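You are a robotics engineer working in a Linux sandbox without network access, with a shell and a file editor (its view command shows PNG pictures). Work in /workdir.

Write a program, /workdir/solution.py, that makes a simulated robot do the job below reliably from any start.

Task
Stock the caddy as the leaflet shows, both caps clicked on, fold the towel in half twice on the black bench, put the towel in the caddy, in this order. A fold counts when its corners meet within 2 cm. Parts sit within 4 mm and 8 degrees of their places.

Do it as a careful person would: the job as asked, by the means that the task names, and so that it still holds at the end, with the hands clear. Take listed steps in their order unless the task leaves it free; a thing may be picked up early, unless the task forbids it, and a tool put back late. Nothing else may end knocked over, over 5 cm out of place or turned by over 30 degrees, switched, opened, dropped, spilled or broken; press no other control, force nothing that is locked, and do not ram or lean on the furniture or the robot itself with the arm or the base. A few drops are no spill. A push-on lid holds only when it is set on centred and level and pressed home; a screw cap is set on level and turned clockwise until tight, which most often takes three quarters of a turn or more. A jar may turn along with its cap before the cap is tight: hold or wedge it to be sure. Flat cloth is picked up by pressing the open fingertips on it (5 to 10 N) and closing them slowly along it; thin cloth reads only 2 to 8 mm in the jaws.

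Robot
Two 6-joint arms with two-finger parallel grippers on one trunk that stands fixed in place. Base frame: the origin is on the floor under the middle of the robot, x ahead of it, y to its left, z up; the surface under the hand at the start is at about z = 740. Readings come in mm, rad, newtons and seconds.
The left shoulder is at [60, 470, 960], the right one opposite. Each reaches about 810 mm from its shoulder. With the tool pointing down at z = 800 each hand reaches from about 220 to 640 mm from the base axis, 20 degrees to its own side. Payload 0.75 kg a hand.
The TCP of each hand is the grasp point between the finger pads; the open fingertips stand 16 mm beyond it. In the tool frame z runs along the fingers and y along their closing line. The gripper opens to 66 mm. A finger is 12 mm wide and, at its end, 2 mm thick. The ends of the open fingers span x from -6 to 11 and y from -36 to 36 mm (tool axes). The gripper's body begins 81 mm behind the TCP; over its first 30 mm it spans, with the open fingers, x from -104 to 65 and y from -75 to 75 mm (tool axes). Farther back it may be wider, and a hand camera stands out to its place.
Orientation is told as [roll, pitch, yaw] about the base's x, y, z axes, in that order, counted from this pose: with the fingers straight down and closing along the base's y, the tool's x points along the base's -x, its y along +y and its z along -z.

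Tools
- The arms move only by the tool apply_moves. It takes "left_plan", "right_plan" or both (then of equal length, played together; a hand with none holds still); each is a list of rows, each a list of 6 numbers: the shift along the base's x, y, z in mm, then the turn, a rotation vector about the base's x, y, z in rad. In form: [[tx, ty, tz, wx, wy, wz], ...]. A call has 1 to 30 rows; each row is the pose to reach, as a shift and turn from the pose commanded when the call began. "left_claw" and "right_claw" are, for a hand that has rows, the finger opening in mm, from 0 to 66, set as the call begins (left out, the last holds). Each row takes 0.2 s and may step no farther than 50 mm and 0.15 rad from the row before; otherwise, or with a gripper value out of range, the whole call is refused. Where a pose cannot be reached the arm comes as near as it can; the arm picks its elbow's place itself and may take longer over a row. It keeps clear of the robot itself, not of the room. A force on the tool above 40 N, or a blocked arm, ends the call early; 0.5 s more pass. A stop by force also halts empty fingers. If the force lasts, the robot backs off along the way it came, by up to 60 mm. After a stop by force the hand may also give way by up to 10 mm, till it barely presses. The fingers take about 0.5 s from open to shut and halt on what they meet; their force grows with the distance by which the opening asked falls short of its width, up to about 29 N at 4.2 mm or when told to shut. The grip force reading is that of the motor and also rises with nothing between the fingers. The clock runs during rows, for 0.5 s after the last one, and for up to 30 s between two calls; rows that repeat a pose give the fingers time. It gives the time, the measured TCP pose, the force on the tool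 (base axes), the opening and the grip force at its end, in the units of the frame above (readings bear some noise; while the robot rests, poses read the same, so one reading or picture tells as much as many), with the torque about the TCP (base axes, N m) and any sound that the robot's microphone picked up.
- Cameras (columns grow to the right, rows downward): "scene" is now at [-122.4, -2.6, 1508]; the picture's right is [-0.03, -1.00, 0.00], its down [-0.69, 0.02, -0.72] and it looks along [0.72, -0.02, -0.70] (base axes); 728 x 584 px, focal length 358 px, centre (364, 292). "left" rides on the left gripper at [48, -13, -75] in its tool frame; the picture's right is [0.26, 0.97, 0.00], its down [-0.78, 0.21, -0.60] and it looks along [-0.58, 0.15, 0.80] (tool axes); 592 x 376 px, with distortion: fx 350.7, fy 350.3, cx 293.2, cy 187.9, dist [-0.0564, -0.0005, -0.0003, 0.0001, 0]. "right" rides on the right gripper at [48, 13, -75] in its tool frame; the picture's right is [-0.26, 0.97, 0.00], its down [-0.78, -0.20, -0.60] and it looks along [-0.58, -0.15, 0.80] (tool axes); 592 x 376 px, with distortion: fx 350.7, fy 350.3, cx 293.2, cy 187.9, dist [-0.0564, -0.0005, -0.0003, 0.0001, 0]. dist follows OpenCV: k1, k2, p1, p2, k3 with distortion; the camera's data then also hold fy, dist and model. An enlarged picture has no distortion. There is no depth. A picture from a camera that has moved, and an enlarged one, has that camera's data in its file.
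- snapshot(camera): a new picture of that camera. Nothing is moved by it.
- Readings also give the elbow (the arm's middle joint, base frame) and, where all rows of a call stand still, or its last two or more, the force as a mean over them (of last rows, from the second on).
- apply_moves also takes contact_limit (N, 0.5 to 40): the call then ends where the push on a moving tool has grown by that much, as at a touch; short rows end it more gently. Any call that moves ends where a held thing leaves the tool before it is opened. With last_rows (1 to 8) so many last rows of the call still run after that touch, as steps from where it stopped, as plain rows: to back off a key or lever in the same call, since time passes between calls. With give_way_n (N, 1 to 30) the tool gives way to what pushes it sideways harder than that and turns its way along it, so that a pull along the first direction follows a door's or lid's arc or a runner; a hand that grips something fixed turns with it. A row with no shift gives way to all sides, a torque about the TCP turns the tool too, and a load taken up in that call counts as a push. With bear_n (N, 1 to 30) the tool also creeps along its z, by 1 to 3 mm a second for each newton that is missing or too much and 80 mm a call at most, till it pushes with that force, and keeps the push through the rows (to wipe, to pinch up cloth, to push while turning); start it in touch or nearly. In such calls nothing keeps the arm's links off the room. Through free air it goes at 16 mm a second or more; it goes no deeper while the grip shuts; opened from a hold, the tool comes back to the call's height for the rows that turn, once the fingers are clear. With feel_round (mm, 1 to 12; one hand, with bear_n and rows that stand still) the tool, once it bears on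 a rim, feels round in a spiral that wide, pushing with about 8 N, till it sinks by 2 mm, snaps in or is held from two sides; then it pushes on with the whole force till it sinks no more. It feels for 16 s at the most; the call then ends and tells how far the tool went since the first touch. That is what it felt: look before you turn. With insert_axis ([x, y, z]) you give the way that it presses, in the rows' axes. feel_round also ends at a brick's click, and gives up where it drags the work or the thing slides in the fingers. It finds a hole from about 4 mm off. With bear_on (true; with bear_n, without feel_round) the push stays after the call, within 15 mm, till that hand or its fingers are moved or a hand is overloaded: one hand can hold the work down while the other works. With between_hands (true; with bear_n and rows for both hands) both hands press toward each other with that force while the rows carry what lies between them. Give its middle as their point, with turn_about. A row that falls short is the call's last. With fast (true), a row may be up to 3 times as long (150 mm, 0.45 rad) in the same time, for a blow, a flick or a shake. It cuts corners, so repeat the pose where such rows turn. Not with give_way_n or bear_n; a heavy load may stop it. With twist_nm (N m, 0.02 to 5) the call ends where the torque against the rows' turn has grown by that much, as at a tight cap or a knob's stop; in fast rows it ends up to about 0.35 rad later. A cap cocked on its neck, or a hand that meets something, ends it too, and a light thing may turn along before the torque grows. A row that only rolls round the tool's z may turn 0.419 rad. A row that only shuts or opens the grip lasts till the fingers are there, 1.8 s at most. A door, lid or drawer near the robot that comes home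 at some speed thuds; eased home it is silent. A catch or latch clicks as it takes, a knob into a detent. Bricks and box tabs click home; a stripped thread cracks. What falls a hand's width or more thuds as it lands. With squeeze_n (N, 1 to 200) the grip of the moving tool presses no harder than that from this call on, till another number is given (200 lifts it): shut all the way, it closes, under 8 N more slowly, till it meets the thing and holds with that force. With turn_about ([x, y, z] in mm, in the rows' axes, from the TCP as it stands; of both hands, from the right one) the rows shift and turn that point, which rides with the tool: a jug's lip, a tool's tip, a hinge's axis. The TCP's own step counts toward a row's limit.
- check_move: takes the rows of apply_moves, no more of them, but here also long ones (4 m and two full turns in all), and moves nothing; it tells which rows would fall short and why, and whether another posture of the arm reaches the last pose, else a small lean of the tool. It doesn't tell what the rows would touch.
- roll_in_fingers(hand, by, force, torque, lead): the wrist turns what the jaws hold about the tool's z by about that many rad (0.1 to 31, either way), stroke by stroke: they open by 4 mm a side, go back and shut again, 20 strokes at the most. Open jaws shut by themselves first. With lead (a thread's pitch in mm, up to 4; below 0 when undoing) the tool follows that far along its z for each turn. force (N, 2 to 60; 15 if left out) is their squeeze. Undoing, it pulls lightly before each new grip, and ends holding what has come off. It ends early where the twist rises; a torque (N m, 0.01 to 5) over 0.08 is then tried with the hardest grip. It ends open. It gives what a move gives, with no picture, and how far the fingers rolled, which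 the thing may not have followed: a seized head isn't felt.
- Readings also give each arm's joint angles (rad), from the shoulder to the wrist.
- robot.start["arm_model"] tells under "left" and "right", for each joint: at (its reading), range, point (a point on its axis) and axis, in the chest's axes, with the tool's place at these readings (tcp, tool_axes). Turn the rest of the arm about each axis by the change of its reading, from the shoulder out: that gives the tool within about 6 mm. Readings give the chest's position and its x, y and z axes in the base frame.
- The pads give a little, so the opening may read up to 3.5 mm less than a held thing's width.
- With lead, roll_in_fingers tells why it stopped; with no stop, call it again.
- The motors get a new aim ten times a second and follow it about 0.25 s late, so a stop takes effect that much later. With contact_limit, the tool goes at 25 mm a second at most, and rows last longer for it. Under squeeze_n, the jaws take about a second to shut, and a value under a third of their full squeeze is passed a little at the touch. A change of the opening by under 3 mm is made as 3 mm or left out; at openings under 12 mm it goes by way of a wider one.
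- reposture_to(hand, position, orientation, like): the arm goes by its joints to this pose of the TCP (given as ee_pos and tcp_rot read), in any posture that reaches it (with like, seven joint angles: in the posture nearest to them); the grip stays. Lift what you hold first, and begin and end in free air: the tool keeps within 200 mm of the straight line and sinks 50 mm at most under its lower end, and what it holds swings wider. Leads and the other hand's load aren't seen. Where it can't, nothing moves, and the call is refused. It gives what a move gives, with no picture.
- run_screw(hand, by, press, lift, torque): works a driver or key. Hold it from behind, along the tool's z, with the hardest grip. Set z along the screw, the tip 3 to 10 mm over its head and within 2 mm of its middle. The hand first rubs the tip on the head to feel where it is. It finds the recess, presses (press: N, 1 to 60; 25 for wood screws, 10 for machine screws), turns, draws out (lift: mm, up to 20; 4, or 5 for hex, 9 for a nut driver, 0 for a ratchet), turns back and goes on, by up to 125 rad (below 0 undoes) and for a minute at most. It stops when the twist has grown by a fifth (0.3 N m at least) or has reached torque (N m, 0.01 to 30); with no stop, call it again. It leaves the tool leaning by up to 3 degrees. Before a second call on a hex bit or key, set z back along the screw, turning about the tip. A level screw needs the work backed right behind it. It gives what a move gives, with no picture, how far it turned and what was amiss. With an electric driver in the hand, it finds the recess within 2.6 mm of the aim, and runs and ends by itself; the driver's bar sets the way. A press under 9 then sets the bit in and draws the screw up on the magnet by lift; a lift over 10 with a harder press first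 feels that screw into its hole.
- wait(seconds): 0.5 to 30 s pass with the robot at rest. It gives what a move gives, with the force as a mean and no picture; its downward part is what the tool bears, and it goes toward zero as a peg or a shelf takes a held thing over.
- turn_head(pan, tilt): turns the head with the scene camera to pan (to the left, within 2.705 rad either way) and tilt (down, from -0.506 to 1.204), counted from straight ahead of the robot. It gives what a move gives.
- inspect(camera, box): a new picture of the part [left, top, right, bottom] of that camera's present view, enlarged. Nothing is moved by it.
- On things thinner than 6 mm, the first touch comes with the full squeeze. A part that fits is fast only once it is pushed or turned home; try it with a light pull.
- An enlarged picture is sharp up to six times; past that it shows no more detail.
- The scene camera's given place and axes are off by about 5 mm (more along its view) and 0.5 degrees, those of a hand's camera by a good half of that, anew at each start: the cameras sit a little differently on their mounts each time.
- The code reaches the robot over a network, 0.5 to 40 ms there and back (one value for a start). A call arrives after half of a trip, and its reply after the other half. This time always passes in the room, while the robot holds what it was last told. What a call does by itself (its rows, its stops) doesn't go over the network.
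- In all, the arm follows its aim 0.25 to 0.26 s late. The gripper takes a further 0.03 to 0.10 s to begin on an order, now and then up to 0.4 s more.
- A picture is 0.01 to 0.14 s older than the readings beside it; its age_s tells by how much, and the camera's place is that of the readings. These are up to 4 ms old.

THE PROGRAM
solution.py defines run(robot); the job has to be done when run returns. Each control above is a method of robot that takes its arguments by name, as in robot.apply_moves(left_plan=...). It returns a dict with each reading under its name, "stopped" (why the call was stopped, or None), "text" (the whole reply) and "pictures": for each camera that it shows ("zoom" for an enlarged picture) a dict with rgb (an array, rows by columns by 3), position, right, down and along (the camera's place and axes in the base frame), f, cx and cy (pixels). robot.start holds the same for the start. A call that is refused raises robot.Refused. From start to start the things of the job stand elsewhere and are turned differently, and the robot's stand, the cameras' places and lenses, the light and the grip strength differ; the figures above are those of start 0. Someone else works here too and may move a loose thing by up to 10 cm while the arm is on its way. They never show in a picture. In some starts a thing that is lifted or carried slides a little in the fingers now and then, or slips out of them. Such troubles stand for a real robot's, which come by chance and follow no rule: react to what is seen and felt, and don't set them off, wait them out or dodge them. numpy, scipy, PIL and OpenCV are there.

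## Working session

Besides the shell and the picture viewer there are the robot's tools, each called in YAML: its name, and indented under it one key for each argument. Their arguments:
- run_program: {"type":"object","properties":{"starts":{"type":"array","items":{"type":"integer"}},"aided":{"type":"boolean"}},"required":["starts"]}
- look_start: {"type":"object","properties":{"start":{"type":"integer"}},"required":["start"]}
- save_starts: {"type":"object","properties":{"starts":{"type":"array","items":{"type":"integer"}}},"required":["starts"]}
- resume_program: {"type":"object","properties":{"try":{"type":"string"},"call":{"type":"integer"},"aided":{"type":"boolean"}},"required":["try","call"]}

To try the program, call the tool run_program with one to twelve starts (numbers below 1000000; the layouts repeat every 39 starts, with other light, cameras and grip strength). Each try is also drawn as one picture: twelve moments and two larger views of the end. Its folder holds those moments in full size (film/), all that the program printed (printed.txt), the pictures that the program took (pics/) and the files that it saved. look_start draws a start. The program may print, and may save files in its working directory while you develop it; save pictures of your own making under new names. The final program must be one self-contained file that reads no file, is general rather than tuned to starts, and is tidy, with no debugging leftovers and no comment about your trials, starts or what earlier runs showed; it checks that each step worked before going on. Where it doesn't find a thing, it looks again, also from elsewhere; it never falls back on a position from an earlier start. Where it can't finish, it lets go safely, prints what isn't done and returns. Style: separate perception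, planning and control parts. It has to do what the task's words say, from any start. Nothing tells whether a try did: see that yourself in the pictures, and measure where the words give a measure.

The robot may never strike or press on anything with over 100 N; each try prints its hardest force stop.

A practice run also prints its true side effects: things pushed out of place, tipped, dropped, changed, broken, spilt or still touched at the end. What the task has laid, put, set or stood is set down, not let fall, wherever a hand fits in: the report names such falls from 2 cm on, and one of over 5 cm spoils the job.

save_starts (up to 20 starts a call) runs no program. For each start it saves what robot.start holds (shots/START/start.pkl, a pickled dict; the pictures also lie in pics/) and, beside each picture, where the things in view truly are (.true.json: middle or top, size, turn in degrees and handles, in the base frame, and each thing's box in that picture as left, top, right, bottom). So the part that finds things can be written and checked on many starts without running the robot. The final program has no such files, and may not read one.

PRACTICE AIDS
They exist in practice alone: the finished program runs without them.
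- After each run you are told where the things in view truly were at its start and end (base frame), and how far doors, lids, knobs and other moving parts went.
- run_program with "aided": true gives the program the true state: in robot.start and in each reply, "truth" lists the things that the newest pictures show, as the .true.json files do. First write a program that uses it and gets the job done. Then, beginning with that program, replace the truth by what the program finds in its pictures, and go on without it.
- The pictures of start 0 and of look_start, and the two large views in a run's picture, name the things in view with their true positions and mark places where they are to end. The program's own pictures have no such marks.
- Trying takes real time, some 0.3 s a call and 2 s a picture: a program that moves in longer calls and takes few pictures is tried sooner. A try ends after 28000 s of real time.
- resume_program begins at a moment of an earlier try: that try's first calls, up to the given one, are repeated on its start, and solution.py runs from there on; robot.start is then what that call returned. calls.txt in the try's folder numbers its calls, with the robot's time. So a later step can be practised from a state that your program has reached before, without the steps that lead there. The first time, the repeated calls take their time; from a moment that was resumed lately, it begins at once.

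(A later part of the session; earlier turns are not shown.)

```bash
cd /workdir && cat src/c_fit.py src/d_hand.py
```

```text
class Pose:
    """Where a thing's own frame lies."""

    def __init__(self, origin, axes=None):
        self.origin = np.array(origin, float)
        self.axes = np.eye(3) if axes is None else axes

    def __call__(self, points):
        return np.asarray(points, float) @ self.axes.T + self.origin

    def __matmul__(self, other):
        return Pose(self(other.origin), self.axes @ other.axes)

    def inverse(self):
        return Pose(-self.axes.T @ self.origin, self.axes.T)

    def shifted(self, shift):
        return Pose(self.origin + shift, self.axes)

    def turned(self, rotation, pivot):
        return Pose(rotation @ (self.origin - pivot) + pivot, rotation @ self.axes)

    @property
    def tilt(self):
        return float(np.arccos(np.clip(self.axes[2, 2], -1, 1)))


def edge_line(a, b, spacing=5.0):
    """Points along a straight edge, each with its direction."""
    a, b = np.array(a, float), np.array(b, float)
    count = max(2, int(norm(b - a) / spacing))
    shares = (np.arange(count)[:, None] + 0.5) / count
    return np.hstack([a + (b - a) * shares, np.tile(unit(b - a), (count, 1))])


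def edge_ring(centre, radius, count, first=0.0, last=2 * np.pi):
    """Points along a level arc, each with its direction."""
    angles = first + (last - first) * (np.arange(count) + 0.5) / count
    outward = np.stack([np.cos(angles), np.sin(angles), 0 * angles], 1)
    return np.hstack([centre + radius * outward, np.sign(last - first) * np.cross(UP, outward)])


def edge_pixels(view, edges, pose):
    """Where edge points fall in the picture, and the unit normals to their right."""
    pixels = view.project(pose(edges[:, :3]))
    ahead = view.project(pose(edges[:, :3] + 0.05 * edges[:, 3:])) - pixels
    ahead /= np.linalg.norm(ahead, axis=1, keepdims=True) + 1e-12
    return pixels, np.stack([-ahead[:, 1], ahead[:, 0]], 1)


def in_plain_sight(view, pixels):
    return view.shows(pixels) & (view.sample(view.hidden, pixels[:, None])[:, 0] < 0.01)


def find_edges(view, pixels, normals, width, likeness=None):
    """The best edge within so many pixels along each normal, and whether there is one.

    With a likeness map, edges count more where it falls off along the normal.
    """
    steps = np.arange(-width - 1, width + 1.01, 0.5)
    line = pixels[:, None] + steps[:, None] * normals[:, None]
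    aside = np.arange(-2, 3)[:, None] * (normals[:, ::-1] * [1, -1])[:, None, None]
    tones = view.sample(view.tones, line[:, :, None] + aside).mean(2)
    slope = np.linalg.norm(tones[:, 2:] - tones[:, :-2], axis=2)
    steps, line = steps[2:-2], line[:, 2:-2]
    before, here, after = slope[:, :-2], slope[:, 1:-1], slope[:, 2:]
    merit = (here >= before) & (here > after) & (here > 0.08)
    merit = merit * np.minimum(here, 0.6) * np.exp(-(steps / width) ** 2)
    if likeness is not None:
        step = 3 * normals[:, None]
        merit *= 0.25 + np.clip(view.sample(likeness, line - step) - view.sample(likeness, line + step), -0.2, 1)
    best = (np.arange(len(pixels)), merit.argmax(1))
    bend = np.minimum(before[best] - 2 * here[best] + after[best], -1e-9)
    found = line[best] + np.clip(0.25 * (before[best] - after[best]) / bend, -0.5, 0.5)[:, None] * normals
    return found, (merit[best] > 0) & in_plain_sight(view, found)


def fit_pose(view, model, guess, pivot, widths, slack, likeness=None):
    """Lay a model's edges on the picture's; gives the pose and how many edge points agree.

    model(eye) gives the edges as seen from there. slack is how far the guess may be off:
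    three turns about the pivot, then three shifts.
    """
    pose, change = guess, np.zeros(6)
    centre = guess(pivot)

    def changed(by):
        return guess.turned(turn(by[:3]), centre).shifted(by[3:])

    agreeing = seen = 0
    for width in widths:
        edges = model(pose.inverse()(view.eye))
        pixels, normals = edge_pixels(view, edges, pose)
        sighted = in_plain_sight(view, pixels)
        seen = int(sighted.sum())
        if seen < 8:
            return guess, 0, seen
        found, good = find_edges(view, pixels[sighted], normals[sighted], width, likeness)
        points, found, normals = edges[sighted, :3][good], found[good], normals[sighted][good]

        def misses(by):
            return ((view.project(changed(by)(points)) - found) * normals).sum(1)

        for _ in range(3):
            miss = misses(change)
            slopes = np.stack([(misses(change + 1e-4 * row) - miss) / 1e-4 for row in np.eye(6)], 1)
            weights = 1 / ((0.3 * width) ** 2 + miss ** 2) / 4
            prior = 1 / np.square(slack)
            change = change - np.linalg.solve(slopes.T @ (slopes * weights[:, None]) + np.diag(prior),
                                              slopes.T @ (weights * miss) + prior * change)
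        pose = changed(change)
        agreeing = int((np.abs(misses(change)) < 1.2).sum())
    return pose, agreeing, seen


def grid(*spans, step):
    """All shifts within these half spans along x, y and z."""
    ticks = [step * np.arange(-int(span / step), int(span / step) + 1) for span in spans]
    return np.stack(np.meshgrid(*ticks), -1).reshape(-1, 3)


def contrasts(view, edges, pose, shifts, likeness, depth):
    """For each shift of the pose, how much the likeness falls off across the edges, 1 at best."""
    normals = edge_pixels(view, edges, pose)[1] * max(2.0, depth * view.scale(pose(edges[:, :3].mean(0))))
    pixels = view.project(pose(edges[:, :3]) + shifts[:, None])
    sighted = view.shows(pixels) & (view.sample(view.hidden, pixels) < 0.01)
    fall = view.sample(likeness, pixels - normals) - view.sample(likeness, pixels + normals)
    if fall.ndim == 3:
        fall = np.linalg.norm(fall, axis=2)
    return (np.clip(fall, -1, 1) * sighted).sum(1) / np.maximum(sighted.sum(1), 0.5 * len(edges))


def search_pose(view, edges, guess, spans, step, likeness):
    """The shift of a guess at which the edges enclose the likeness best, and that contrast."""
    shifts = grid(*spans, step=step)
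    scores = contrasts(view, edges, guess, shifts, likeness, 0.8 * step)
    return guess.shifted(shifts[scores.argmax()]), float(scores.max())


class Solid:
    """A round thing, as convex pieces that each have a profile of (radius, height)."""

    def __init__(self, pieces, core=0.0):
        self.core = core
        self.radius = max(radius for piece in pieces for radius, _ in piece)
        self.height = max(height for piece in pieces for _, height in piece)
        self.middle = vec(0, 0, self.height / 2)
        self.clouds = [np.vstack([edge_ring(vec(0, 0, height), radius, 60)[:, :3] for radius, height in piece])
                       for piece in pieces]

    def flatten(self, points, eye):
        """Points as seen from the eye, on a plane through the middle."""
        sight = unit(self.middle - eye)
        right = unit(np.cross(sight, vec(0.013, 0.007, 1)))
        local = (points - eye) @ np.array([right, np.cross(sight, right), sight]).T
        return np.float32(local[:, :2] / np.maximum(local[:, 2:], 1) * norm(self.middle - eye))

    def hulls(self, eye):
        """Each piece's outline as a closed run of points."""
        return [cloud[cv2.convexHull(self.flatten(cloud, eye), returnPoints=False, clockwise=True)[:, 0]]
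                for cloud in self.clouds]

    def covers(self, points, eye, hulls):
        """Which points lie within the given outlines, as seen from the eye."""
        flat, within = self.flatten(points, eye), np.zeros(len(points), bool)
        for hull in hulls:
            corners = self.flatten(hull, eye)
            sides, offsets = np.roll(corners, -1, 0) - corners, flat[:, None] - corners
            within |= (sides[:, 0] * offsets[..., 1] - sides[:, 1] * offsets[..., 0] < 0).all(1)
        return within

    def edges(self, eye):
        """The outline and the rim of the core, running so that the body lies to the left."""
        hulls, runs = self.hulls(eye), []
        for i, hull in enumerate(hulls):
            hull = np.vstack([hull, hull[:1]])
            marks = np.r_[0, np.cumsum(np.linalg.norm(np.diff(self.flatten(hull, eye), axis=0), axis=1))]
            stations = np.linspace(0, marks[-1], 64, endpoint=False)
            behind, here, ahead = (np.stack([np.interp((stations + step) % marks[-1], marks, column)
                                             for column in hull.T], 1) for step in (-1, 0, 1))
            runs.append(np.hstack([here, (ahead - behind) / 2])[~self.covers(here, eye, hulls[:i] + hulls[i + 1:])])
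        if self.core and not 0 < eye[2] < self.height:
            above = eye[2] > 0
            runs.append(edge_ring(vec(0, 0, self.height * above), self.core, 32, 0, 2 * np.pi * (-1 if above else 1)))
        return np.vstack(runs)


def rounded(radius, low, high, below, above):
    """Profile of a cylinder whose lower and upper edges are rounded by these radii."""
    angles = np.linspace(0, np.pi / 2, 5)
    return ([(radius - below * (1 - np.sin(a)), low + below * (1 - np.cos(a))) for a in angles[:5 if below else 1]]
            + [(radius - above * (1 - np.cos(a)), high - above * (1 - np.sin(a))) for a in angles[:5 if above else 1]])


def finger_corners(opening, side):
    """A finger's outline in the tool frame, as the hand camera sees it: outer edge, tip, inner edge."""
    corners = np.array([[15.4, 17.8, -20.0], [8.5, 0.5, 16.3], [-1.5, 0.15, 15.3], [-20.8, 5.7, -35.0]])
    return (corners + [0, opening / 2, 0]) * [1, side, 1]


def finger_edges(opening):
    runs = []
    for side in (-1, 1):
        corners = finger_corners(opening, side)[::side]
        runs += [edge_line(a, b, min(2.6, norm(b - a) / 7))[1:-1] for a, b in zip(corners, corners[1:])]
    return np.vstack(runs)


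def find_mount(view, tool, opening):
    """Where the fingers appear in the tool frame: the error of the hand camera's given place."""
    edges, darkness = finger_edges(opening), -2 * np.log(view.value + 10)
    rough, contrast = search_pose(view, edges, tool, (8, 8, 10), 1.3, darkness)
    pose, agreeing, seen = fit_pose(view, lambda eye: edges, rough, vec(48, 0, -75), (5, 4, 3, 3),
                                    [0.005] * 3 + [3.0] * 3, darkness)
    return tool.inverse() @ pose if contrast > 0.6 and agreeing > 0.6 * seen else None


def hide_fingers(view, tool, opening):
    for side in (-1, 1):
        outer, near, far, inner = finger_corners(opening, side)
        wedge = [outer, near, far, inner, inner + [0, 0, -12], inner + [5, 60 * side, -12], outer + [6, 45 * side, 0]]
        pixels = np.int32(view.project(tool(wedge)))
        cv2.fillPoly(view.hidden, [pixels], 1.0)
        cv2.polylines(view.hidden, [pixels], True, 1.0, 9)


def grey_balance(picture):
    """Gains that take out a camera's colour cast."""
    view = View(picture)
    greys = view.rgb[(view.saturation < 0.22) & (view.value > 35) & (view.value < 160)]
    if len(greys) < 500:
        return np.ones(3)
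    grey = np.median(greys, 0)
    return np.clip(grey.mean() / grey, 0.88, 1.12)
```

```bash
cd /workdir && cat src/e_things.py src/k_kin.py src/p_ctl.py src/dev.py
```

```text
BENCH = 740.0
TOWEL_THICKNESS = 6.0


class Kind:
    """A kind of part: its shape, its colour and how it is held."""

    def __init__(self, name, solid, tint, width, tips):
        self.name, self.solid, self.tint = name, solid, tint
        self.width = width
        self.tips = tips

    def likeness(self, view):
        if self.tint:
            return view.tint(*self.tint)
        return 2.2 * np.log(view.rgb.min(2) + 5)


TAPE = Solid([rounded(26.5, 0, 19, 0, 0)], core=17.8)
BRUSH = Kind("brush", Solid([rounded(15.9, 38.2, 56, 5, 5), rounded(22, 16.4, 30.4, 0.3, 4.8)]), (20, 40, 0.28), 31, 36)
RED_TAPE = Kind("red tape", TAPE, (-20, 22, 0.3), 53, 5)
BLUE_TAPE = Kind("blue tape", TAPE, (205, 250, 0.3), 53, 5)
BAG_ROLL = Kind("bag roll", Solid([rounded(15.7, 0, 60, 0, 0)], core=7.9), (64, 152, 0.22), 31, 32)
CAP = Kind("cap", Solid([rounded(19, 0, 16.2, 0, 3.6)]), None, 37, 4.5)


class Sighting:
    """A fitted pose, with how well the picture bears it out."""

    def __init__(self, pose, contrast, agreeing, seen):
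        self.pose, self.contrast, self.seen = pose, contrast, seen
        self.share = agreeing / max(seen, 1)


def fit_part(view, kind, guess, spans, slack):
    """Look for a part around a guess; slack is for its tilt, its place and its height."""
    solid, likeness = kind.solid, kind.likeness(view)
    step = 2.0 if max(spans) < 25 else 3.0
    rough = search_pose(view, solid.edges(guess.inverse()(view.eye)), guess, spans, step, likeness)[0]
    width = max(5.0, 1.6 * step * view.scale(rough(solid.middle)))
    tilt, aside, height = slack
    pose, agreeing, seen = fit_pose(view, solid.edges, rough, solid.middle, np.geomspace(width, 3, 5).tolist() + [3],
                                    [tilt] * 3 + [aside, aside, height], likeness)
    contrast = contrasts(view, solid.edges(pose.inverse()(view.eye)), pose, np.zeros((1, 3)), likeness, 1.5)[0]
    return Sighting(pose, float(contrast), agreeing, seen)


def hide_part(view, kind, pose):
    for hull in kind.solid.hulls(pose.inverse()(view.eye)):
        pixels = np.int32(view.project(pose(hull)))
        cv2.fillPoly(view.hidden, [pixels], 1.0)
        cv2.polylines(view.hidden, [pixels], True, 1.0, 11)


class Caddy:
    """The caddy's shape. Its origin is on the bench under the middle of the tray, x toward the pegs."""

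    def __init__(self, d={}):
        D = dict(x0=122.1, x1=200.5, w=108, tw=105.9, ti=102.5, xn=-125, px=162.4, wy=72, wr=23.5, ty=-4, tr=15, th=70, tc=1.5, ny=-74.6, nr=5.7, nh=91.5, nc=1, sr=3.6, sh=8, sc=1); D.update(d); self.D = D; d = type('D', (), D)
        self.well, self.thick, self.thin = vec(d.px, d.wy, 30), vec(d.px, d.ty, 30), vec(d.px, d.ny, 30)
        stud = Solid([[(d.sr, 0), (d.sr, d.sh - d.sc), (d.sr - d.sc, d.sh)]])
        self.pegs = [(Solid([[(d.tr, 0), (d.tr, d.th - 30 - d.tc), (d.tr - d.tc, d.th - 30)]]), self.thick), (stud, at_height(self.thick, d.th)),
                     (Solid([[(d.nr, 0), (d.nr, d.nh - 30 - d.nc), (d.nr - d.nc, d.nh - 30)]]), self.thin), (stud, at_height(self.thin, d.nh))]
        rim = [(d.xn, -d.tw), (d.x0 - 6, -d.tw), (d.x0 + 3, -d.w), (d.x1, -d.w), (d.x1, d.w), (d.x0 + 3, d.w), (d.x0 - 6, d.tw), (d.xn, d.tw)]
        lines = [(rim[i], rim[(i + 1) % 8]) for i in (0, 2, 3, 4, 6, 7)] + [((d.x0, -100), (d.x0, 100))]
        self.fixed = np.vstack([edge_line((*a, 30), (*b, 30), 3.5)[1:-1] for a, b in lines] + [edge_ring(self.well, d.wr, 40)])
        self.rim_of_peg = edge_ring(at_height(self.thick, d.th), d.tr - d.tc, 24)

    def edges(self, eye, stocked=()):
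        """The edges seen from the eye; stocked lists (solid, foot) of the parts that hide some."""
        runs = [self.fixed] + [solid.edges(eye - foot)[::1 if solid.height > 20 else 3] + np.r_[foot, 0, 0, 0] for solid, foot in self.pegs]
        owners = np.repeat(np.arange(-1, len(self.pegs)), [len(run) for run in runs])
        edges = np.vstack(runs)
        hidden = np.zeros(len(edges), bool)
        for i, (solid, foot) in enumerate(self.pegs + list(stocked)):
            under = (edges[:, 2] < foot[2] + solid.height - 0.5) & (owners != i)
            hidden[under] |= solid.covers(edges[under, :3] - foot, eye - foot, solid.hulls(eye - foot))
        return edges[~hidden]


def fit_caddy(view, caddy, stocked, guess, pivot, span, slack):
    teal = view.tint(165, 203, 0.25)
    edges = caddy.edges(guess.inverse()(view.eye), stocked)
    edges = edges[view.shows(view.project(guess(edges[:, :3])), -60)]
    if len(edges) < 20:
        return Sighting(guess, 0.0, 0, 0)
    rough, contrast = search_pose(view, edges[::2], guess, (span, span, 0), 2.0, view.tones / 0.7)
    width = max(6.0, 4 * view.scale(guess(pivot)))
    pose, agreeing, seen = fit_pose(view, lambda eye: caddy.edges(eye, stocked), rough, pivot,
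                                    np.geomspace(width, 3, 6).tolist() + [2.5], slack, teal)
    return Sighting(pose, contrast, agreeing, seen)


class Chain:
    """Kinematics of one arm, and how its soft joints trail their aim."""

    MOVING = [0, 1, 3, 4, 5, 6]

    def __init__(self, start, side):
        model = start["arm_model"][side]
        origin, axes = np.array(start["chest position"]), np.array(start["chest axes"])
        self.home = np.array(model["at"])[self.MOVING]
        self.limits = np.array(model["range"])[self.MOVING]
        self.points = np.array(model["point"])[self.MOVING] @ axes + origin
        self.axes = [unit(a) for a in np.array(model["axis"])[self.MOVING] @ axes]
        self.tcp = np.array(model["tcp"]) @ axes + origin
        self.tool = turn(turn_of((np.array(model["tool_axes"]) @ axes).T))
        self.shoulder = self.points[1]
        self.hand_length = norm(self.tcp - self.points[4])
        self.length = norm(self.points[2] - self.shoulder) + norm(self.points[4] - self.points[2])

    def stretch(self, position, rotation):
        """How far the wrist is from the shoulder at this pose, as a share of the arm's length."""
        return norm(position - self.hand_length * rotation[:, 2] - self.shoulder) / self.length

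    def forward(self, joints):
        """TCP, tool axes and Jacobian at these joint angles."""
        rot, shift, points, axes = np.eye(3), np.zeros(3), [], []
        for point, axis, angle in zip(self.points, self.axes, joints - self.home):
            points.append(rot @ point + shift)
            axes.append(rot @ axis)
            step = turn(axis * angle)
            shift = shift + rot @ (point - step @ point)
            rot = rot @ step
        tcp, axes = rot @ self.tcp + shift, np.array(axes)
        return tcp, rot @ self.tool, np.vstack([np.cross(axes, tcp - np.array(points)).T, axes.T])

    def inverse(self, position, rotation, joints):
        """Joint angles for a pose, found from a nearby posture."""
        joints = np.array(joints, float)
        outward = position - self.hand_length * rotation[:, 2] - self.shoulder
        position = position - outward * max(0.0, 1 - 0.992 * self.length / norm(outward))
        for _ in range(25):
            tcp, axes, jacobian = self.forward(joints)
            error = np.r_[position - tcp, 200 * turn_of(rotation @ axes.T)]
            if np.abs(error).max() < 0.03:
                break
            jacobian[3:] *= 200
            step = np.linalg.solve(jacobian.T @ jacobian + 25 * np.eye(6), jacobian.T @ error)
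            joints = np.clip(joints + step * min(1.0, 0.4 / np.abs(step).max()), *self.limits.T)
        return joints

    def trailing(self, position):
        """Per joint: its sag under gravity, and half the width of its friction band."""
        radius = norm((position - self.shoulder)[:2])
        sag = vec(0, 1.5 + 0.036 * radius, 9.5, 0, 1.5, 0)
        band = vec(4.5, 0.5 + 0.024 * radius, 8.5, 2.5, 2.0, 4.0)
        return sag / 1000, band / 1000


# ======================================================================
# Control
# ======================================================================

class Arm:
    """One arm's state: what it reads, what it was told, and where it truly is."""

    def __init__(self, rig, side):
        self.rig, self.side = rig, side
        self.chain = Chain(rig.readings, side)
        self.aim = None
        self.aim_known = False
        self.skew = np.eye(3)
        self.offset = np.zeros(3)

    def read(self, name):
        return self.rig.readings[f"{self.side}_{name}"]

    @property
    def opening(self):
        return self.read("opening")

    def read_pose(self):
        rotation = Rotation.from_euler("xyz", self.read("tcp_rot")).as_matrix() @ TOOL_DOWN
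        return np.array(self.read("ee_pos"), float), rotation

    def pose(self):
        """The true pose: the reading, corrected by what the hand camera last showed."""
        position, rotation = self.read_pose()
        return position + self.offset, self.skew @ rotation

    def joints(self):
        return self.chain.inverse(*self.read_pose(), np.array(self.read("joint angles"))[Chain.MOVING])

    def guess_aim(self, pushing=0.0):
        """Reckon the commanded pose anew, after the robot changed it by itself."""
        position = self.read_pose()[0]
        joints = self.joints() - self.chain.trailing(position)[0]
        position, rotation, _ = self.chain.forward(joints)
        self.aim, self.aim_known = (position - pushing * UP, rotation), False

    def aims_for(self, poses):
        """Commands that bring the tool through these true poses despite sag and friction."""
        joints = self.joints()
        sag, band = self.chain.trailing(self.read_pose()[0])
        lag = joints - self.chain.inverse(*self.aim, joints)
        drag = np.clip((sag - lag) / band, -1, 1)
        rest = lag - (sag - band * drag)
        aims = []
        for position, rotation in poses:
            target = self.chain.inverse(position - self.offset, self.skew.T @ rotation, joints)
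            drag = np.clip(drag + (target - joints) / 0.003, -1, 1)
            if self.aim_known:
                rest = rest * np.exp(-np.abs(target - joints) / 0.05)
            sag, band = self.chain.trailing(position)
            aims.append(self.chain.forward(target - (sag - band * drag) - rest)[:2])
            joints = target
        return aims


class Rig:
    """The robot's controls, in absolute poses."""

    def __init__(self, robot):
        self.robot, self.readings = robot, robot.start
        self.calls = 0  # dev
        self.arms = {side: Arm(self, side) for side in SIDES}
        self.left, self.right = self.arms["left"], self.arms["right"]
        for arm in self.arms.values():
            arm.guess_aim()

    def call(self, control, **arguments):
        reply = getattr(self.robot, control)(**arguments)
        if "left_ee_pos" in reply:
            self.readings = reply
        dev_call(self, control, arguments, reply)  # dev
        return reply

    def anchor(self, arm):
        """Make the commanded pose known again. The hand must be in free air."""
        if arm.aim_known:
            return
        position, rotation = arm.aim
        angles = Rotation.from_matrix(rotation @ TOOL_DOWN).as_euler("xyz")
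        try:
            reply = self.call("reposture_to", hand=arm.side, position=position.tolist(),
                              orientation=angles.tolist(), like=arm.read("joint angles"))
            arm.aim_known = not reply["stopped"]
        except self.robot.Refused:
            pass

    def send(self, aims, **options):
        """Play commanded poses, a list for each arm, in calls of 30 rows at the most."""
        count = len(next(iter(aims.values())))
        for first in range(0, count, 30):
            plans = {}
            for arm, poses in aims.items():
                plans[f"{arm.side}_plan"] = [
                    np.r_[position - arm.aim[0], turn_of(rotation @ arm.aim[1].T)].tolist()
                    for position, rotation in poses[first:first + 30]]
            reply = self.call("apply_moves", **plans, **options)
            for arm, poses in aims.items():
                arm.aim = poses[min(first + 30, count) - 1]
                if reply["stopped"]:
                    arm.aim, arm.aim_known = arm.read_pose(), False
                elif "bear_n" in options or f"{arm.side} hand out of reach" in reply["text"]:
                    arm.guess_aim(options.get("bear_n", 0.0))
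            if reply["stopped"] or not all(arm.aim is poses[min(first + 30, count) - 1] for arm, poses in aims.items()):
                break
        return reply

    def follow(self, paths, speed=150.0, **options):
        """Move one or both tools through true waypoints, starting and ending gently."""
        routes = {arm: [arm.pose()] + list(path) for arm, path in paths.items()}
        lengths = np.max([[max(norm(b[0] - a[0]), 270 * norm(turn_of(b[1] @ a[1].T)), 1e-3)
                           for a, b in zip(route, route[1:])] for route in routes.values()], axis=0)
        marks = np.r_[0, np.cumsum(lengths)]
        stations, done = [], 0.0
        while done < marks[-1]:
            done = min(marks[-1], done + min(0.2 * speed, 8 + done, 4 + 0.5 * (marks[-1] - done)))
            stations.append(done)
        aims = {}
        for arm, route in routes.items():
            poses = []
            for station in stations:
                i = min(np.searchsorted(marks, station) - 1, len(lengths) - 1)
                share, (p, r), (q, s) = (station - marks[i]) / lengths[i], route[i], route[i + 1]
                poses.append((p + share * (q - p), turn(share * turn_of(s @ r.T)) @ r))
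            aims[arm] = arm.aims_for(poses)
        return self.send(split_long_steps(aims), **options)

    def move(self, arm, position, rotation=None, **options):
        rotation = arm.pose()[1] if rotation is None else rotation
        return self.follow({arm: [(position, rotation)]}, **options)

    def settle(self, targets, within=1.5, tries=4):
        """Nudge the tools till their readings are at the targets; tells the error left."""
        for attempt in range(tries + 1):
            errors = {arm: max(norm(p - arm.pose()[0]), 100 * norm(turn_of(r @ arm.pose()[1].T)))
                      for arm, (p, r) in targets.items()}
            astray = {arm: [targets[arm]] for arm in targets if errors[arm] > within}
            if not astray or attempt == tries:
                break
            self.follow(astray)
        dev_log("settled", attempt, list(errors.values()))  # dev
        return max(errors.values())

    def stay(self, arms, rows=1, **options):
        return self.send({arm: [arm.aim] * rows for arm in arms}, **options)

    def claw(self, arms, opening, rows=1, **options):
        return self.stay(arms, rows, **{f"{arm.side}_claw": float(opening) for arm in arms}, **options)


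def split_long_steps(aims):
    """Put in rows wherever a step between commanded poses is too long for one row."""
    result = {arm: [] for arm in aims}
    last = {arm: arm.aim for arm in aims}
    for row in zip(*aims.values()):
        steps = {arm: (p - last[arm][0], turn_of(r @ last[arm][1].T)) for arm, (p, r) in zip(aims, row)}
        count = 1 + int(max(max(norm(shift) / 48, norm(w) / 0.14) for shift, w in steps.values()))
        for arm, (shift, w) in steps.items():
            p, r = last[arm]
            result[arm] += [(p + shift * k / count, turn(w * k / count) @ r) for k in range(1, count + 1)]
            last[arm] = result[arm][-1]
    return result


import json, pickle, time, os
_LOG = None
TRUTH = []
def dev_log(*a):
    global _LOG
    if _LOG is None: _LOG = open('log.txt', 'w')
    def f(x):
        if isinstance(x, (np.ndarray, float, np.floating)): return np.round(x, 1 if np.abs(x).max(initial=0) > 20 else 2).tolist()
        if isinstance(x, (list, tuple)): return [f(y) for y in x]
        return x
    print(*[f(x) for x in a], file=_LOG, flush=True)
def dev_call(rig, control, arguments, reply):
    rig.calls += 1
    if 'truth' in reply: TRUTH[:] = reply['truth']
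    if 'left_ee_pos' in reply:
        extra = [l for l in reply['text'].split('\n') if not l.startswith(('left_', 'right_', 'chest', 'head', 'time', 'left j', 'right j', 'stops so'))]
        opts = {k: v for k, v in arguments.items() if not k.endswith('plan') and k not in ('like', 'position', 'orientation')}
        hs = [h for h in SIDES if h + '_plan' in arguments or arguments.get('hand') == h]
        dev_log(' #', rig.calls, reply['time_s'], control[:5], *[x for h in hs for x in (h[0].upper(), reply[h + '_ee_pos'], 'F', reply[h + '_force'], 'op', reply[h + '_opening'])], opts or '', extra or '')
    for name, pic in reply.get('pictures', {}).items():
        os.makedirs('p', exist_ok=True)
        cv2.imwrite(f'p/{rig.calls:03d}_{name}.png', pic['rgb'][:, :, ::-1])
        d = {k: np.asarray(v).tolist() for k, v in pic.items() if k != 'rgb'}
        d['readings'] = {k: v for k, v in rig.readings.items() if k.startswith(('left_', 'right_'))}
        d['camera'] = arguments.get('camera'); d['truth'] = reply.get('truth')
        json.dump(d, open(f'p/{rig.calls:03d}_{name}.json', 'w'))
def truth(name, key=None): return [t for t in TRUTH if t['name'] == name and (key is None or key in t)]
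def variant(n, tag):
    for i in range(999):
        try: os.makedirs(f'/tmp/var_{tag}/{i}'); return i % n
        except FileExistsError: pass
def dev_zoom(rig, pts):
    c = rig.robot.start['pictures'].get('scene') or rig.call('snapshot', camera='scene')['pictures']['scene']
    d = np.array(pts, float) - c['position']; z = d @ c['along']
    u = np.stack([c['cx'] + c['f'] * (d @ c['right']) / z, c['cy'] + c['f'] * (d @ c['down']) / z], -1)
    rig.call('inspect', camera='scene', box=[int(x) for x in (*np.maximum(u.min(0), 0), *np.minimum(u.max(0), (728, 584)))])
```

```bash
cd /workdir && cat src/x_lib.py src/x_c.py; echo -------; cat src/x_d.py
```

```text
def corners(rig,tag=''):
    rig.call('snapshot',camera='scene')
    if not truth('towel'): rig.call('snapshot',camera='scene')
    t=truth('towel')[0]; C=np.array(t['own_corners']); dev_log('TOWEL',tag,C,t['top_z'],t['lies_open']); return C
def TIP(r): return r@vec(2.5+8.5*np.clip(-r[2,0]*6,-1,1),0,16)
def tips(rig,paths,**o): return rig.follow({a:[(p-TIP(r),r) for p,r in path] for a,path in paths.items()},**o)
def pinch(rig,spots,op,force,slow=6,top=746,need=1.5):
    A=list(spots); G={a:at_height(p,top+8)-TIP(r) for a,(p,r) in spots.items()}; O={a:spots[a][1] for a in A}
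    rig.follow({a:[(G[a]+40*UP,O[a]),(G[a],O[a])] for a in A},**{a.side+'_claw':op for a in A})
    rig.settle({a:(G[a],O[a]) for a in A})
    rig.follow({a:[(G[a]-7*UP,O[a])] for a in A})
    rig.stay(A,6,bear_n=force,insert_axis=[0,0,-1]); T={a:a.pose()[0] for a in A}
    if len(A)==1: rig.call('snapshot',camera='right')
    rig.claw(A,0,8,bear_n=force,squeeze_n=slow,insert_axis=[0,0,-1]); rig.claw(A,0,1,squeeze_n=200)
    P={a:a.pose()[0] for a in A}
    rig.follow({a:[(P[a]+[0,0,30],O[a])] for a in A},speed=60)
    dev_log('RES pinch',[(T[a]-G[a]).round() for a in A],[(P[a]-T[a]).round() for a in A],'op',[a.opening for a in A])
    for a in A: rig.anchor(a)
    return min(a.opening for a in A)>need
def lay(rig,ends,length,d,tilt,base,top,extra=40):
    paths={}
    for a,(e,r) in ends.items():
        w=np.cross(d,UP)*-tilt; P=[]
        for t in np.linspace(0,1,12):
            h=(length+10)*(1-t)**1.25; P.append((at_height(e-d*(length+extra)*(1-t),base+top+h),turn(w*t)@r))
        paths[a]=P
    tips(rig,{a:P[:1] for a,P in paths.items()},speed=100); rig.stay(list(ends),5)
    C=corners(rig,'hang'); m=C.mean(0); dev_zoom(rig,[m+[-100,230,-20],m+[-100,-230,-20],m+[100,230,230],m+[100,-230,230]])
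    tips(rig,{a:P[1:] for a,P in paths.items()},speed=80)
    return C
def away(rig,A,d,op=24):
    rig.claw(A,op,2)
    for i in range(2):
        if not rig.follow({a:[(a.pose()[0]+d*10+[0,0,60],a.pose()[1])] for a in A},speed=80)['stopped']: break
    for a in A: rig.anchor(a)
    rig.follow({a:[(vec(330,SIDES[a.side]*420,980),tool_axes(0))] for a in A})
def spread(C): return round(max(norm((a-b)[:2]) for a in C for b in C))
def clear_parts(rig):
    L=rig.left; k=0
    rig.call('snapshot',camera='scene')
    for t in sorted([t for t in TRUTH if 'size' in t and 'centre' in t and t['name'] not in('caddy','leaflet')],key=lambda t:-t['size'][2]):
        c=np.array(t['centre'])
        if 300<c[0]<560 and c[1]<470:
            r=tool_axes(0); g=at_height(c,740+max(20,t['size'][2]-15)); h=vec(290+70*k,520,g[2]+1); k+=1
            rig.follow({L:[(g+90*UP,r),(g,r)]},left_claw=66,speed=240); rig.claw([L],0,2)
            rig.follow({L:[(g+75*UP,r),(h+75*UP,r),(h,r)]},speed=240); rig.claw([L],66,1); rig.move(L,h+80*UP,speed=240)
def first_fold(rig,sign,y0,off=4.5,skew=0):
    A=list(rig.arms.values()); L,R=rig.left,rig.right; sg={L:1,R:-1}; X=vec(1,0,0); dg=np.radians
    rig.follow({a:[(vec(380,SIDES[a.side]*300,930),tool_axes(0))] for a in A},speed=200)
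    C=corners(rig); mid={L:(C[0]+C[3])/2,R:(C[1]+C[2])/2}; n=unit(mid[L]-mid[R]); yaw=heading(n)-np.pi/2
    S={a:(mid[a]-sg[a]*n*16-(sign*off+sg[a]*skew)*X,tool_axes(yaw-sg[a]*np.pi/2)) for a in A}
    if not pinch(rig,S,54,9): return
    tips(rig,{a:[(at_height(S[a][0],900),S[a][1])] for a in A},speed=80)
    w=norm(S[L][0]-S[R][0])/2
    lay(rig,{a:(vec(485 if sign>0 else 370,y0+sg[a]*w,0),turn([0,-dg(15)*(sign<0),0])@tool_axes(-sg[a]*np.pi/2,dg(32)*(a is R))) for a in A},135,X*sign,0 if sign>0 else dg(10),740,12,25)
    away(rig,A,X*sign); C=corners(rig); dev_zoom(rig,[[300,y0+240,740],[300,y0-240,740],[540,y0+240,760],[540,y0-240,760]])
    dev_log('RES F1',C[3]-C[0],C[2]-C[1],'at',C[0],C[1]); return C
DOWN=[0,0,-1]
def flap_grip(rig,arm,edge,inward,op,reach,rho,force,sweep,slow=6,rows=8,pics=False):
    y=heading(inward)-np.pi/2
    if np.cos(y-heading(edge-arm.chain.shoulder))<0: y+=np.pi
    r=turn(np.cross(inward,UP)*dg(rho))@tool_axes(y); half=r[:,1]*np.sign(r[:,1]@inward)*op/2
    outer=at_height(edge+inward*(reach-op*np.cos(dg(rho))),740); G=outer+half-TIP(r)
    rig.follow({arm:[(G+70*UP,r),(G+26*UP,r)]},**{arm.side+'_claw':op},speed=240); rig.settle({arm:(G+26*UP,r)},2,2)
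    rig.follow({arm:[(G,r)]},speed=60); rig.stay([arm],4,bear_n=force,insert_axis=DOWN); T=arm.pose()[0]
    p,q=arm.aim; rig.send({arm:[(p+inward*sweep*min(1,k/rows),q) for k in range(1,9)]},bear_n=force,insert_axis=DOWN,squeeze_n=slow,**{arm.side+'_claw':0}); o=arm.opening
    rig.claw([arm],0,2,squeeze_n=200,bear_n=force,insert_axis=DOWN); P=arm.pose()[0]
    if pics: rig.call('snapshot',camera=arm.side)
    dev_log('RES g',(T-G).round(),(P-T).round(),'op',o,arm.opening)
    return r
def fold1(rig,y0,t0,t1,top=12,xc=370):
    A=list(rig.arms.values()); L,R=rig.left,rig.right; sg={L:1,R:-1}
    rig.follow({a:[(vec(380,SIDES[a.side]*300,930),tool_axes(0))] for a in A},speed=240)
    C=corners(rig); mid={L:(C[0]+C[3])/2,R:(C[1]+C[2])/2}; n=unit(mid[L]-mid[R]); yaw=heading(n)-np.pi/2
    S={a:(mid[a]-sg[a]*n*16,tool_axes(yaw-sg[a]*np.pi/2)) for a in A}
    if not pinch(rig,S,54,9): return
    w=norm(S[L][0]-S[R][0])/2; paths={}
    for a in A:
        e=vec(xc,y0+sg[a]*w,0); r=turn([0,-dg(t0),0])@tool_axes(-sg[a]*np.pi/2); P=[(at_height(S[a][0],900),S[a][1])]
        for t in np.linspace(0,1,12): P.append((at_height(e+X*155*(1-t),740+top+145*(1-t)**1.25),turn([0,-dg(t1)*t,0])@r))
        paths[a]=P
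    tips(rig,{a:P[:2] for a,P in paths.items()},speed=120); tips(rig,{a:P[2:] for a,P in paths.items()},speed=80)
    rig.claw(A,24,2); rig.follow({a:[(a.pose()[0]-X*20,a.pose()[1]),(a.pose()[0]-X*25+45*UP,a.pose()[1]),(vec(380,SIDES[a.side]*380,930),tool_axes(0))] for a in A},speed=180)
    D=corners(rig); dev_zoom(rig,[[300,y0+240,740],[300,y0-240,740],[540,y0+240,760],[540,y0-240,760]])
    dev_log('RES F1',(D[3]-D[0])[:2],(D[2]-D[1])[:2]); return D
def fold2(rig,C,sweep,slow,prof,end,op2,back=17,op=60,reach=46,inset=45,rho=6,force=10):
    L=rig.left; n=unit(C[0]+C[3]-C[1]-C[2]); d=np.cross(UP,n); y=heading(n)-np.pi/2
    e=(C[0]+C[3])/2+d*inset
    r=flap_grip(rig,L,e,-n,op,reach,rho,force,sweep,slow)
    p=L.pose()[0]+TIP(r); rig.follow({L:[(L.pose()[0]+25*UP-8*n,r)]},speed=60); rig.anchor(L)
    C1=corners(rig); t=(C1[1]+C1[2])/2+d*inset
    E=at_height(t+n*(reach+back),758+end); P=[]; lean=need_lean(L,E,y); r2=tool_axes(y,lean)
    for s in np.linspace(.07,1,20):
        q=p+(E-p)*s; q[2]=np.interp(s,[0,.2,.5,.88,1],[p[2],750+prof[0],750+prof[0],758+end+prof[1],758+end]); P.append((q,turn(s*turn_of(r2@r.T))@r))
    tips(rig,{L:P[:14]},speed=100); C2=corners(rig); tips(rig,{L:P[14:]},speed=100); C3=corners(rig); err=L.pose()[0]+TIP(r2)-E; rig.claw([L],op2,2)
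    p,r=L.pose(); rig.follow({L:[(p-n*30,r),(p-n*30+60*UP,r),(vec(330,420,980),tool_axes(0))]},speed=120)
    H=corners(rig); m=H.mean(0); dev_zoom(rig,[m+[-190,240,-20],m+[-190,-40,-20],m+[40,240,20],m+[40,-40,20]])
    dev_log('RES F2',spread(H),(H-H[1])[[0,2,3],:2],'mv',[(b[1]-a[1])[:2] for a,b in zip([C,C1,C2,C3],[C1,C2,C3,H])],'err',err.round()); return H,n
def stow(rig,H,n,c,inset,reach,rho,force,sweep,iron):
    R=rig.right; d=np.cross(UP,n); K=at_height(H.mean(0),740); K=K+n*min((H-K)@n)*.6
    r=flap_grip(rig,R,K+d*inset,n,66,reach,rho,force,sweep,pics=True); p=R.pose()[0]+TIP(r)
    tips(rig,{R:[(p+n*10+40*UP,r)]},speed=60); rig.anchor(R)
    r2=tool_axes(-np.pi/2); E=c+[-100+reach,inset-66,14]
    P=[(E+X*140*(1-t)+UP*165*(1-t)**1.25,r2) for t in np.linspace(0,1,12)]
    tips(rig,{R:[(p+n*45+120*UP,r),(p+n*50+220*UP-X*30,r),(P[0][0]+55*UP-X*10,r2)]},speed=110)
    Q=corners(rig); dev_log('RES hang',R.opening,(Q[:,2]-R.pose()[0][2]).round()); dev_zoom(rig,[c+[-120,150,0],c+[-120,-150,0],c+[200,150,300],c+[200,-150,300]])
    tips(rig,{R:P},speed=80); rig.claw([R],48,2); p=R.pose()[0]; Z=lambda x,h,y=0:at_height(p+X*x+Y*y,c[2]+16+h)
    rig.follow({R:[(Z(0,30),r2),(Z(-40,34),r2),(Z(-40,75),r2)]},speed=100); H=corners(rig); dev_log('RES t0',spread(H),(H-H[1])[[0,2,3]].round())
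    kind,a,b=iron
    if kind=='press':
        rig.follow({R:[(Z(a,70),r2),(Z(a,24),r2)]},right_claw=b); rig.stay([R],6,bear_n=8,insert_axis=DOWN)
    if kind=='spread':
        r2=tool_axes(0); rig.follow({R:[(Z(a,70),r2),(Z(a,24),r2)]},right_claw=4); rig.stay([R],5,bear_n=b,insert_axis=DOWN); rig.claw([R],66,4,bear_n=b,insert_axis=DOWN)
    if kind=='stroke':
        rig.follow({R:[(Z(25,70),r2),(Z(15,a),r2),(Z(-35,a,b),r2)]},right_claw=4,speed=60)
    rig.follow({R:[(R.pose()[0]+70*UP,r2),(vec(300,-100,1000),tool_axes(0))]},speed=150); H=corners(rig)
    dev_log('RES tray',spread(H),(H[1]-c).round(),(H-H[1])[[0,2,3]].round()); dev_zoom(rig,[c+[-130,130,0],c+[-130,-130,0],c+[200,130,100],c+[200,-130,100]])
def run(robot):
  try:
    rig=Rig(robot); v=variant(12,'f'); dev_log('VARIANT',v)
    for a in rig.arms.values(): rig.anchor(a)
    F1=[(25,20),(25,10)][v%2]
    F2=[(16,6,(80,4),12,30),(16,12,(60,4),12,44),(16,12,(80,30),12,44),(16,12,(60,20),20,44)][v//2]
    ST=[(55,54,15,12,22,('press',-10,40)),(55,54,15,12,22,('spread',-25,6)),(55,54,15,12,22,('stroke',22,0)),(55,54,15,12,22,('stroke',18,-25)),(80,54,15,12,22,('press',-25,10)),(80,54,15,12,22,('spread',-25,6)),(95,54,15,12,22,('stroke',22,0)),(55,50,12,12,22,('spread',-20,12))][v]
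    dev_log('RES',F1,F2,ST)
    clear2(rig); clear2(rig); C=fold1(rig,125,*F1)
    if C is None: return
    H,n=fold2(rig,C,*F2); stow(rig,H,n,vec(410,-375,744),*ST)
  except Exception:
    import traceback; dev_log('RES ERR',traceback.format_exc()[-600:])
-------
dg=np.radians; X=vec(1,0,0); Y=vec(0,1,0); DOWN=[0,0,-1]
def TIP(r): return r@vec(2.5+8.5*np.clip(-r[2,0]*6,-1,1),0,16)
H={'round brush':56,'red tape roll':19,'blue tape roll':19,'waste bag roll':60,'peg cap':16}
W={'round brush':30,'red tape roll':52,'blue tape roll':52,'waste bag roll':31,'peg cap':38}
TZ={'round brush':35,'red tape roll':3.5,'blue tape roll':3.5,'waste bag roll':34,'peg cap':3.5}
def tcp_for(name,foot,r):
    g=r@vec(2,0,9 if H[name]<30 else 4); p=foot-g; p[2]=foot[2]+TZ[name]-TIP(r)[2]; return p
def lean_for(arm,name,foot,yaw,most=0.96):
    for l in np.arange(0,1,0.02):
        r=tool_axes(yaw,l)
        if arm.chain.stretch(tcp_for(name,foot,r),r)<most: break
    return l
def snap(rig,arm,tag):
    rig.call('snapshot',camera=arm.side); dev_log('PIC',rig.calls,arm.side,tag)
def near(name,p):
    T=[t for t in truth(name,'centre')]
    if not T: return None
    t=min(T,key=lambda t:norm((np.array(t['centre'])-p)[:2])); return t
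def grasp(rig,arm,name,foot,r,other={}):
    G=tcp_for(name,foot,r); op=min(66,W[name]+22)
    hi=at_height(G,max(G[2]+50,835))
    rig.follow({arm:[(at_height(arm.pose()[0],max(arm.pose()[0][2],hi[2])),arm.pose()[1]),(hi,r),(G+48*UP,r)],**{a:[v]*3 for a,v in other.items()}},speed=240,**{arm.side+'_claw':op})
    snap(rig,arm,name+' hover'); t=near(name,foot)
    if t and norm((np.array(t['centre'])-foot)[:2])<120: foot=at_height(t['centre'],foot[2]); G=tcp_for(name,foot,r)
    rig.move(arm,G+26*UP,r); rig.settle({arm:(G+26*UP,r)},1.5,2); snap(rig,arm,name+' near')
    rig.move(arm,G,r,speed=80); e=arm.pose()[0]-G; rig.settle({arm:(G,r)},1.5,2); e2=arm.pose()[0]-G; snap(rig,arm,name+' open')
    rig.claw([arm],0,1); snap(rig,arm,name+' shut'); P=arm.pose()[0]
    dev_log('RES g',arm.side[0],name[:3],e,e2,P-G,arm.opening)
    return P-foot
def run(robot):
  try:
    rig=Rig(robot); L,R=rig.left,rig.right
    for a in rig.arms.values(): rig.anchor(a)
    rig.follow({L:[(vec(300,560,1000),tool_axes(0))],R:[(vec(300,-200,1000),tool_axes(0))]},speed=240)
    rig.call('snapshot',camera='scene')
    cad=at_height(truth('caddy','top')[0]['top'],740); C=np.array(truth('towel')[0]['own_corners'])
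    dev_zoom(rig,[[230,520,740],[230,120,740],[800,520,800],[800,120,800]])
    dev_zoom(rig,[cad+[-130,130,0],cad+[-130,-130,0],cad+[210,130,100],cad+[210,-130,100]])
    parts={n:sorted([at_height(t['centre'],740) for t in truth(n,'centre')],key=lambda p:p[0]) for n in H}
    x=max(330,C[:2,0].max()+55); S=vec(x,max(-10,470-np.sqrt(575**2-(x-60)**2)),746)
    for name,loc,top in [('round brush',(162.5,72,12),30),('red tape roll',(162.3,-4,30),70),('blue tape roll',(162.3,-4,49),70),('waste bag roll',(162.4,-74.6,30),99.5),('peg cap',(162.3,-4,70),78),('peg cap',(162.4,-74.6,91.5),99.5)]:
        if not parts[name]: continue
        foot=parts[name].pop(0); yaw=heading(foot-L.chain.shoulder); l=lean_for(L,name,foot,yaw)
        if foot[0]<262: yaw,l=0,-0.25
        if l==0: yaw*=0.5
        r=tool_axes(yaw,l); off=grasp(rig,L,name,foot,r)
        r2=tool_axes(heading(S-L.chain.shoulder)*(1 if l>0 else .5),l); E=S+r2@r.T@off; p=L.pose()[0]
        back=-along(yaw)*25*(l>0)
        rig.follow({L:[(p+30*UP+back*.3,r),(p+72*UP+back,r),(E+66*UP,r2),(E+14*UP,r2)]},speed=200); snap(rig,L,name+' carried')
        if L.opening<10: dev_log('RES lost'); rig.move(L,vec(330,400,950),tool_axes(0)); continue
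        rig.move(L,E-1.5*UP,r2,speed=60); e=L.pose()[0]-E; rig.claw([L],min(66,W[name]+22),1); p=L.pose()[0]
        u=-along(heading(S-L.chain.shoulder))
        rig.follow({L:[(p+35*UP+u*5,r2),(p+85*UP+u*40,r2),(vec(380,330,900),tool_axes(0))]},speed=240)
        rig.call('snapshot',camera='scene'); t=near(name,S); dev_zoom(rig,[S+[-90,90,0],S+[90,-90,70],S+[-90,-90,0],S+[90,90,70]]); dev_log('RES set',e,t['centre']-S,t['tilt'])
        cad=at_height(truth('caddy','top')[0]['top'],740) if truth('caddy','top') else cad
        T=cad+loc; foot=at_height(t['centre'],746); y1=heading(foot-R.chain.shoulder); y2=heading(T-R.chain.shoulder)
        l=max(lean_for(R,name,foot+30*UP,y1),lean_for(R,name,at_height(T,740+top+12),y2))
        r=tool_axes(y1,l); off=grasp(rig,R,name,foot,r); r2=tool_axes(y2,l); off=r2@r.T@off; p=R.pose()[0]
        A=at_height(T,740+top+5)+off; V=A-along(y2)*75+10*UP; u=-along(y1)
        rig.follow({R:[(p+25*UP+u*5,r),(p+50*UP+u*40,r),(V,r2)]},speed=200); snap(rig,R,name+' view')
        if R.opening<10: dev_log('RES lost'); rig.move(R,vec(330,-300,950),tool_axes(0)); continue
        rig.move(R,A-along(y2)*35+5*UP,r2); snap(rig,R,name+' view2')
        rig.move(R,A,r2); e=rig.settle({R:(A,r2)},0.8,4); snap(rig,R,name+' above'); dev_log('RES above',l,R.pose()[0]-A)
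        rig.move(R,A-6*UP,r2,speed=40)
        rep=rig.stay([R],4,bear_n=18 if name=='peg cap' else 8,insert_axis=DOWN,feel_round=6); dev_log('RES feel',R.pose()[0]-off-T,[l for l in rep['text'].split('\n') if not l.startswith(('left_','right_','chest','head','time'))]); snap(rig,R,name+' felt')
        if R.pose()[0][2]<A[2]-9 and name!='peg cap':
            rep=rig.stay([R],15,bear_n=8,insert_axis=DOWN); dev_log('RES bear',R.pose()[0]-off-T)
        rig.claw([R],min(66,W[name]+14),1); snap(rig,R,name+' let go'); p=R.pose()[0]
        rig.follow({R:[(p+8*UP,r2),(at_height(p,max(p[2]+35,875))-along(y2)*15,r2)]},speed=100); rig.anchor(R); rig.move(R,at_height(V,885),r2); snap(rig,R,name+' after')
        t=near(name,T); dev_log('RES in',name,t and t['centre']-cad,t and t['tilt'],t and t['foot_top_z'])
        rig.move(R,vec(330,-250,950),tool_axes(0),speed=240)
    dev_zoom(rig,[cad+[100,130,0],cad+[100,-130,0],cad+[210,130,120],cad+[210,-130,120]])
  except Exception:
    import traceback; dev_log('RES ERR',traceback.format_exc()[-600:])
```

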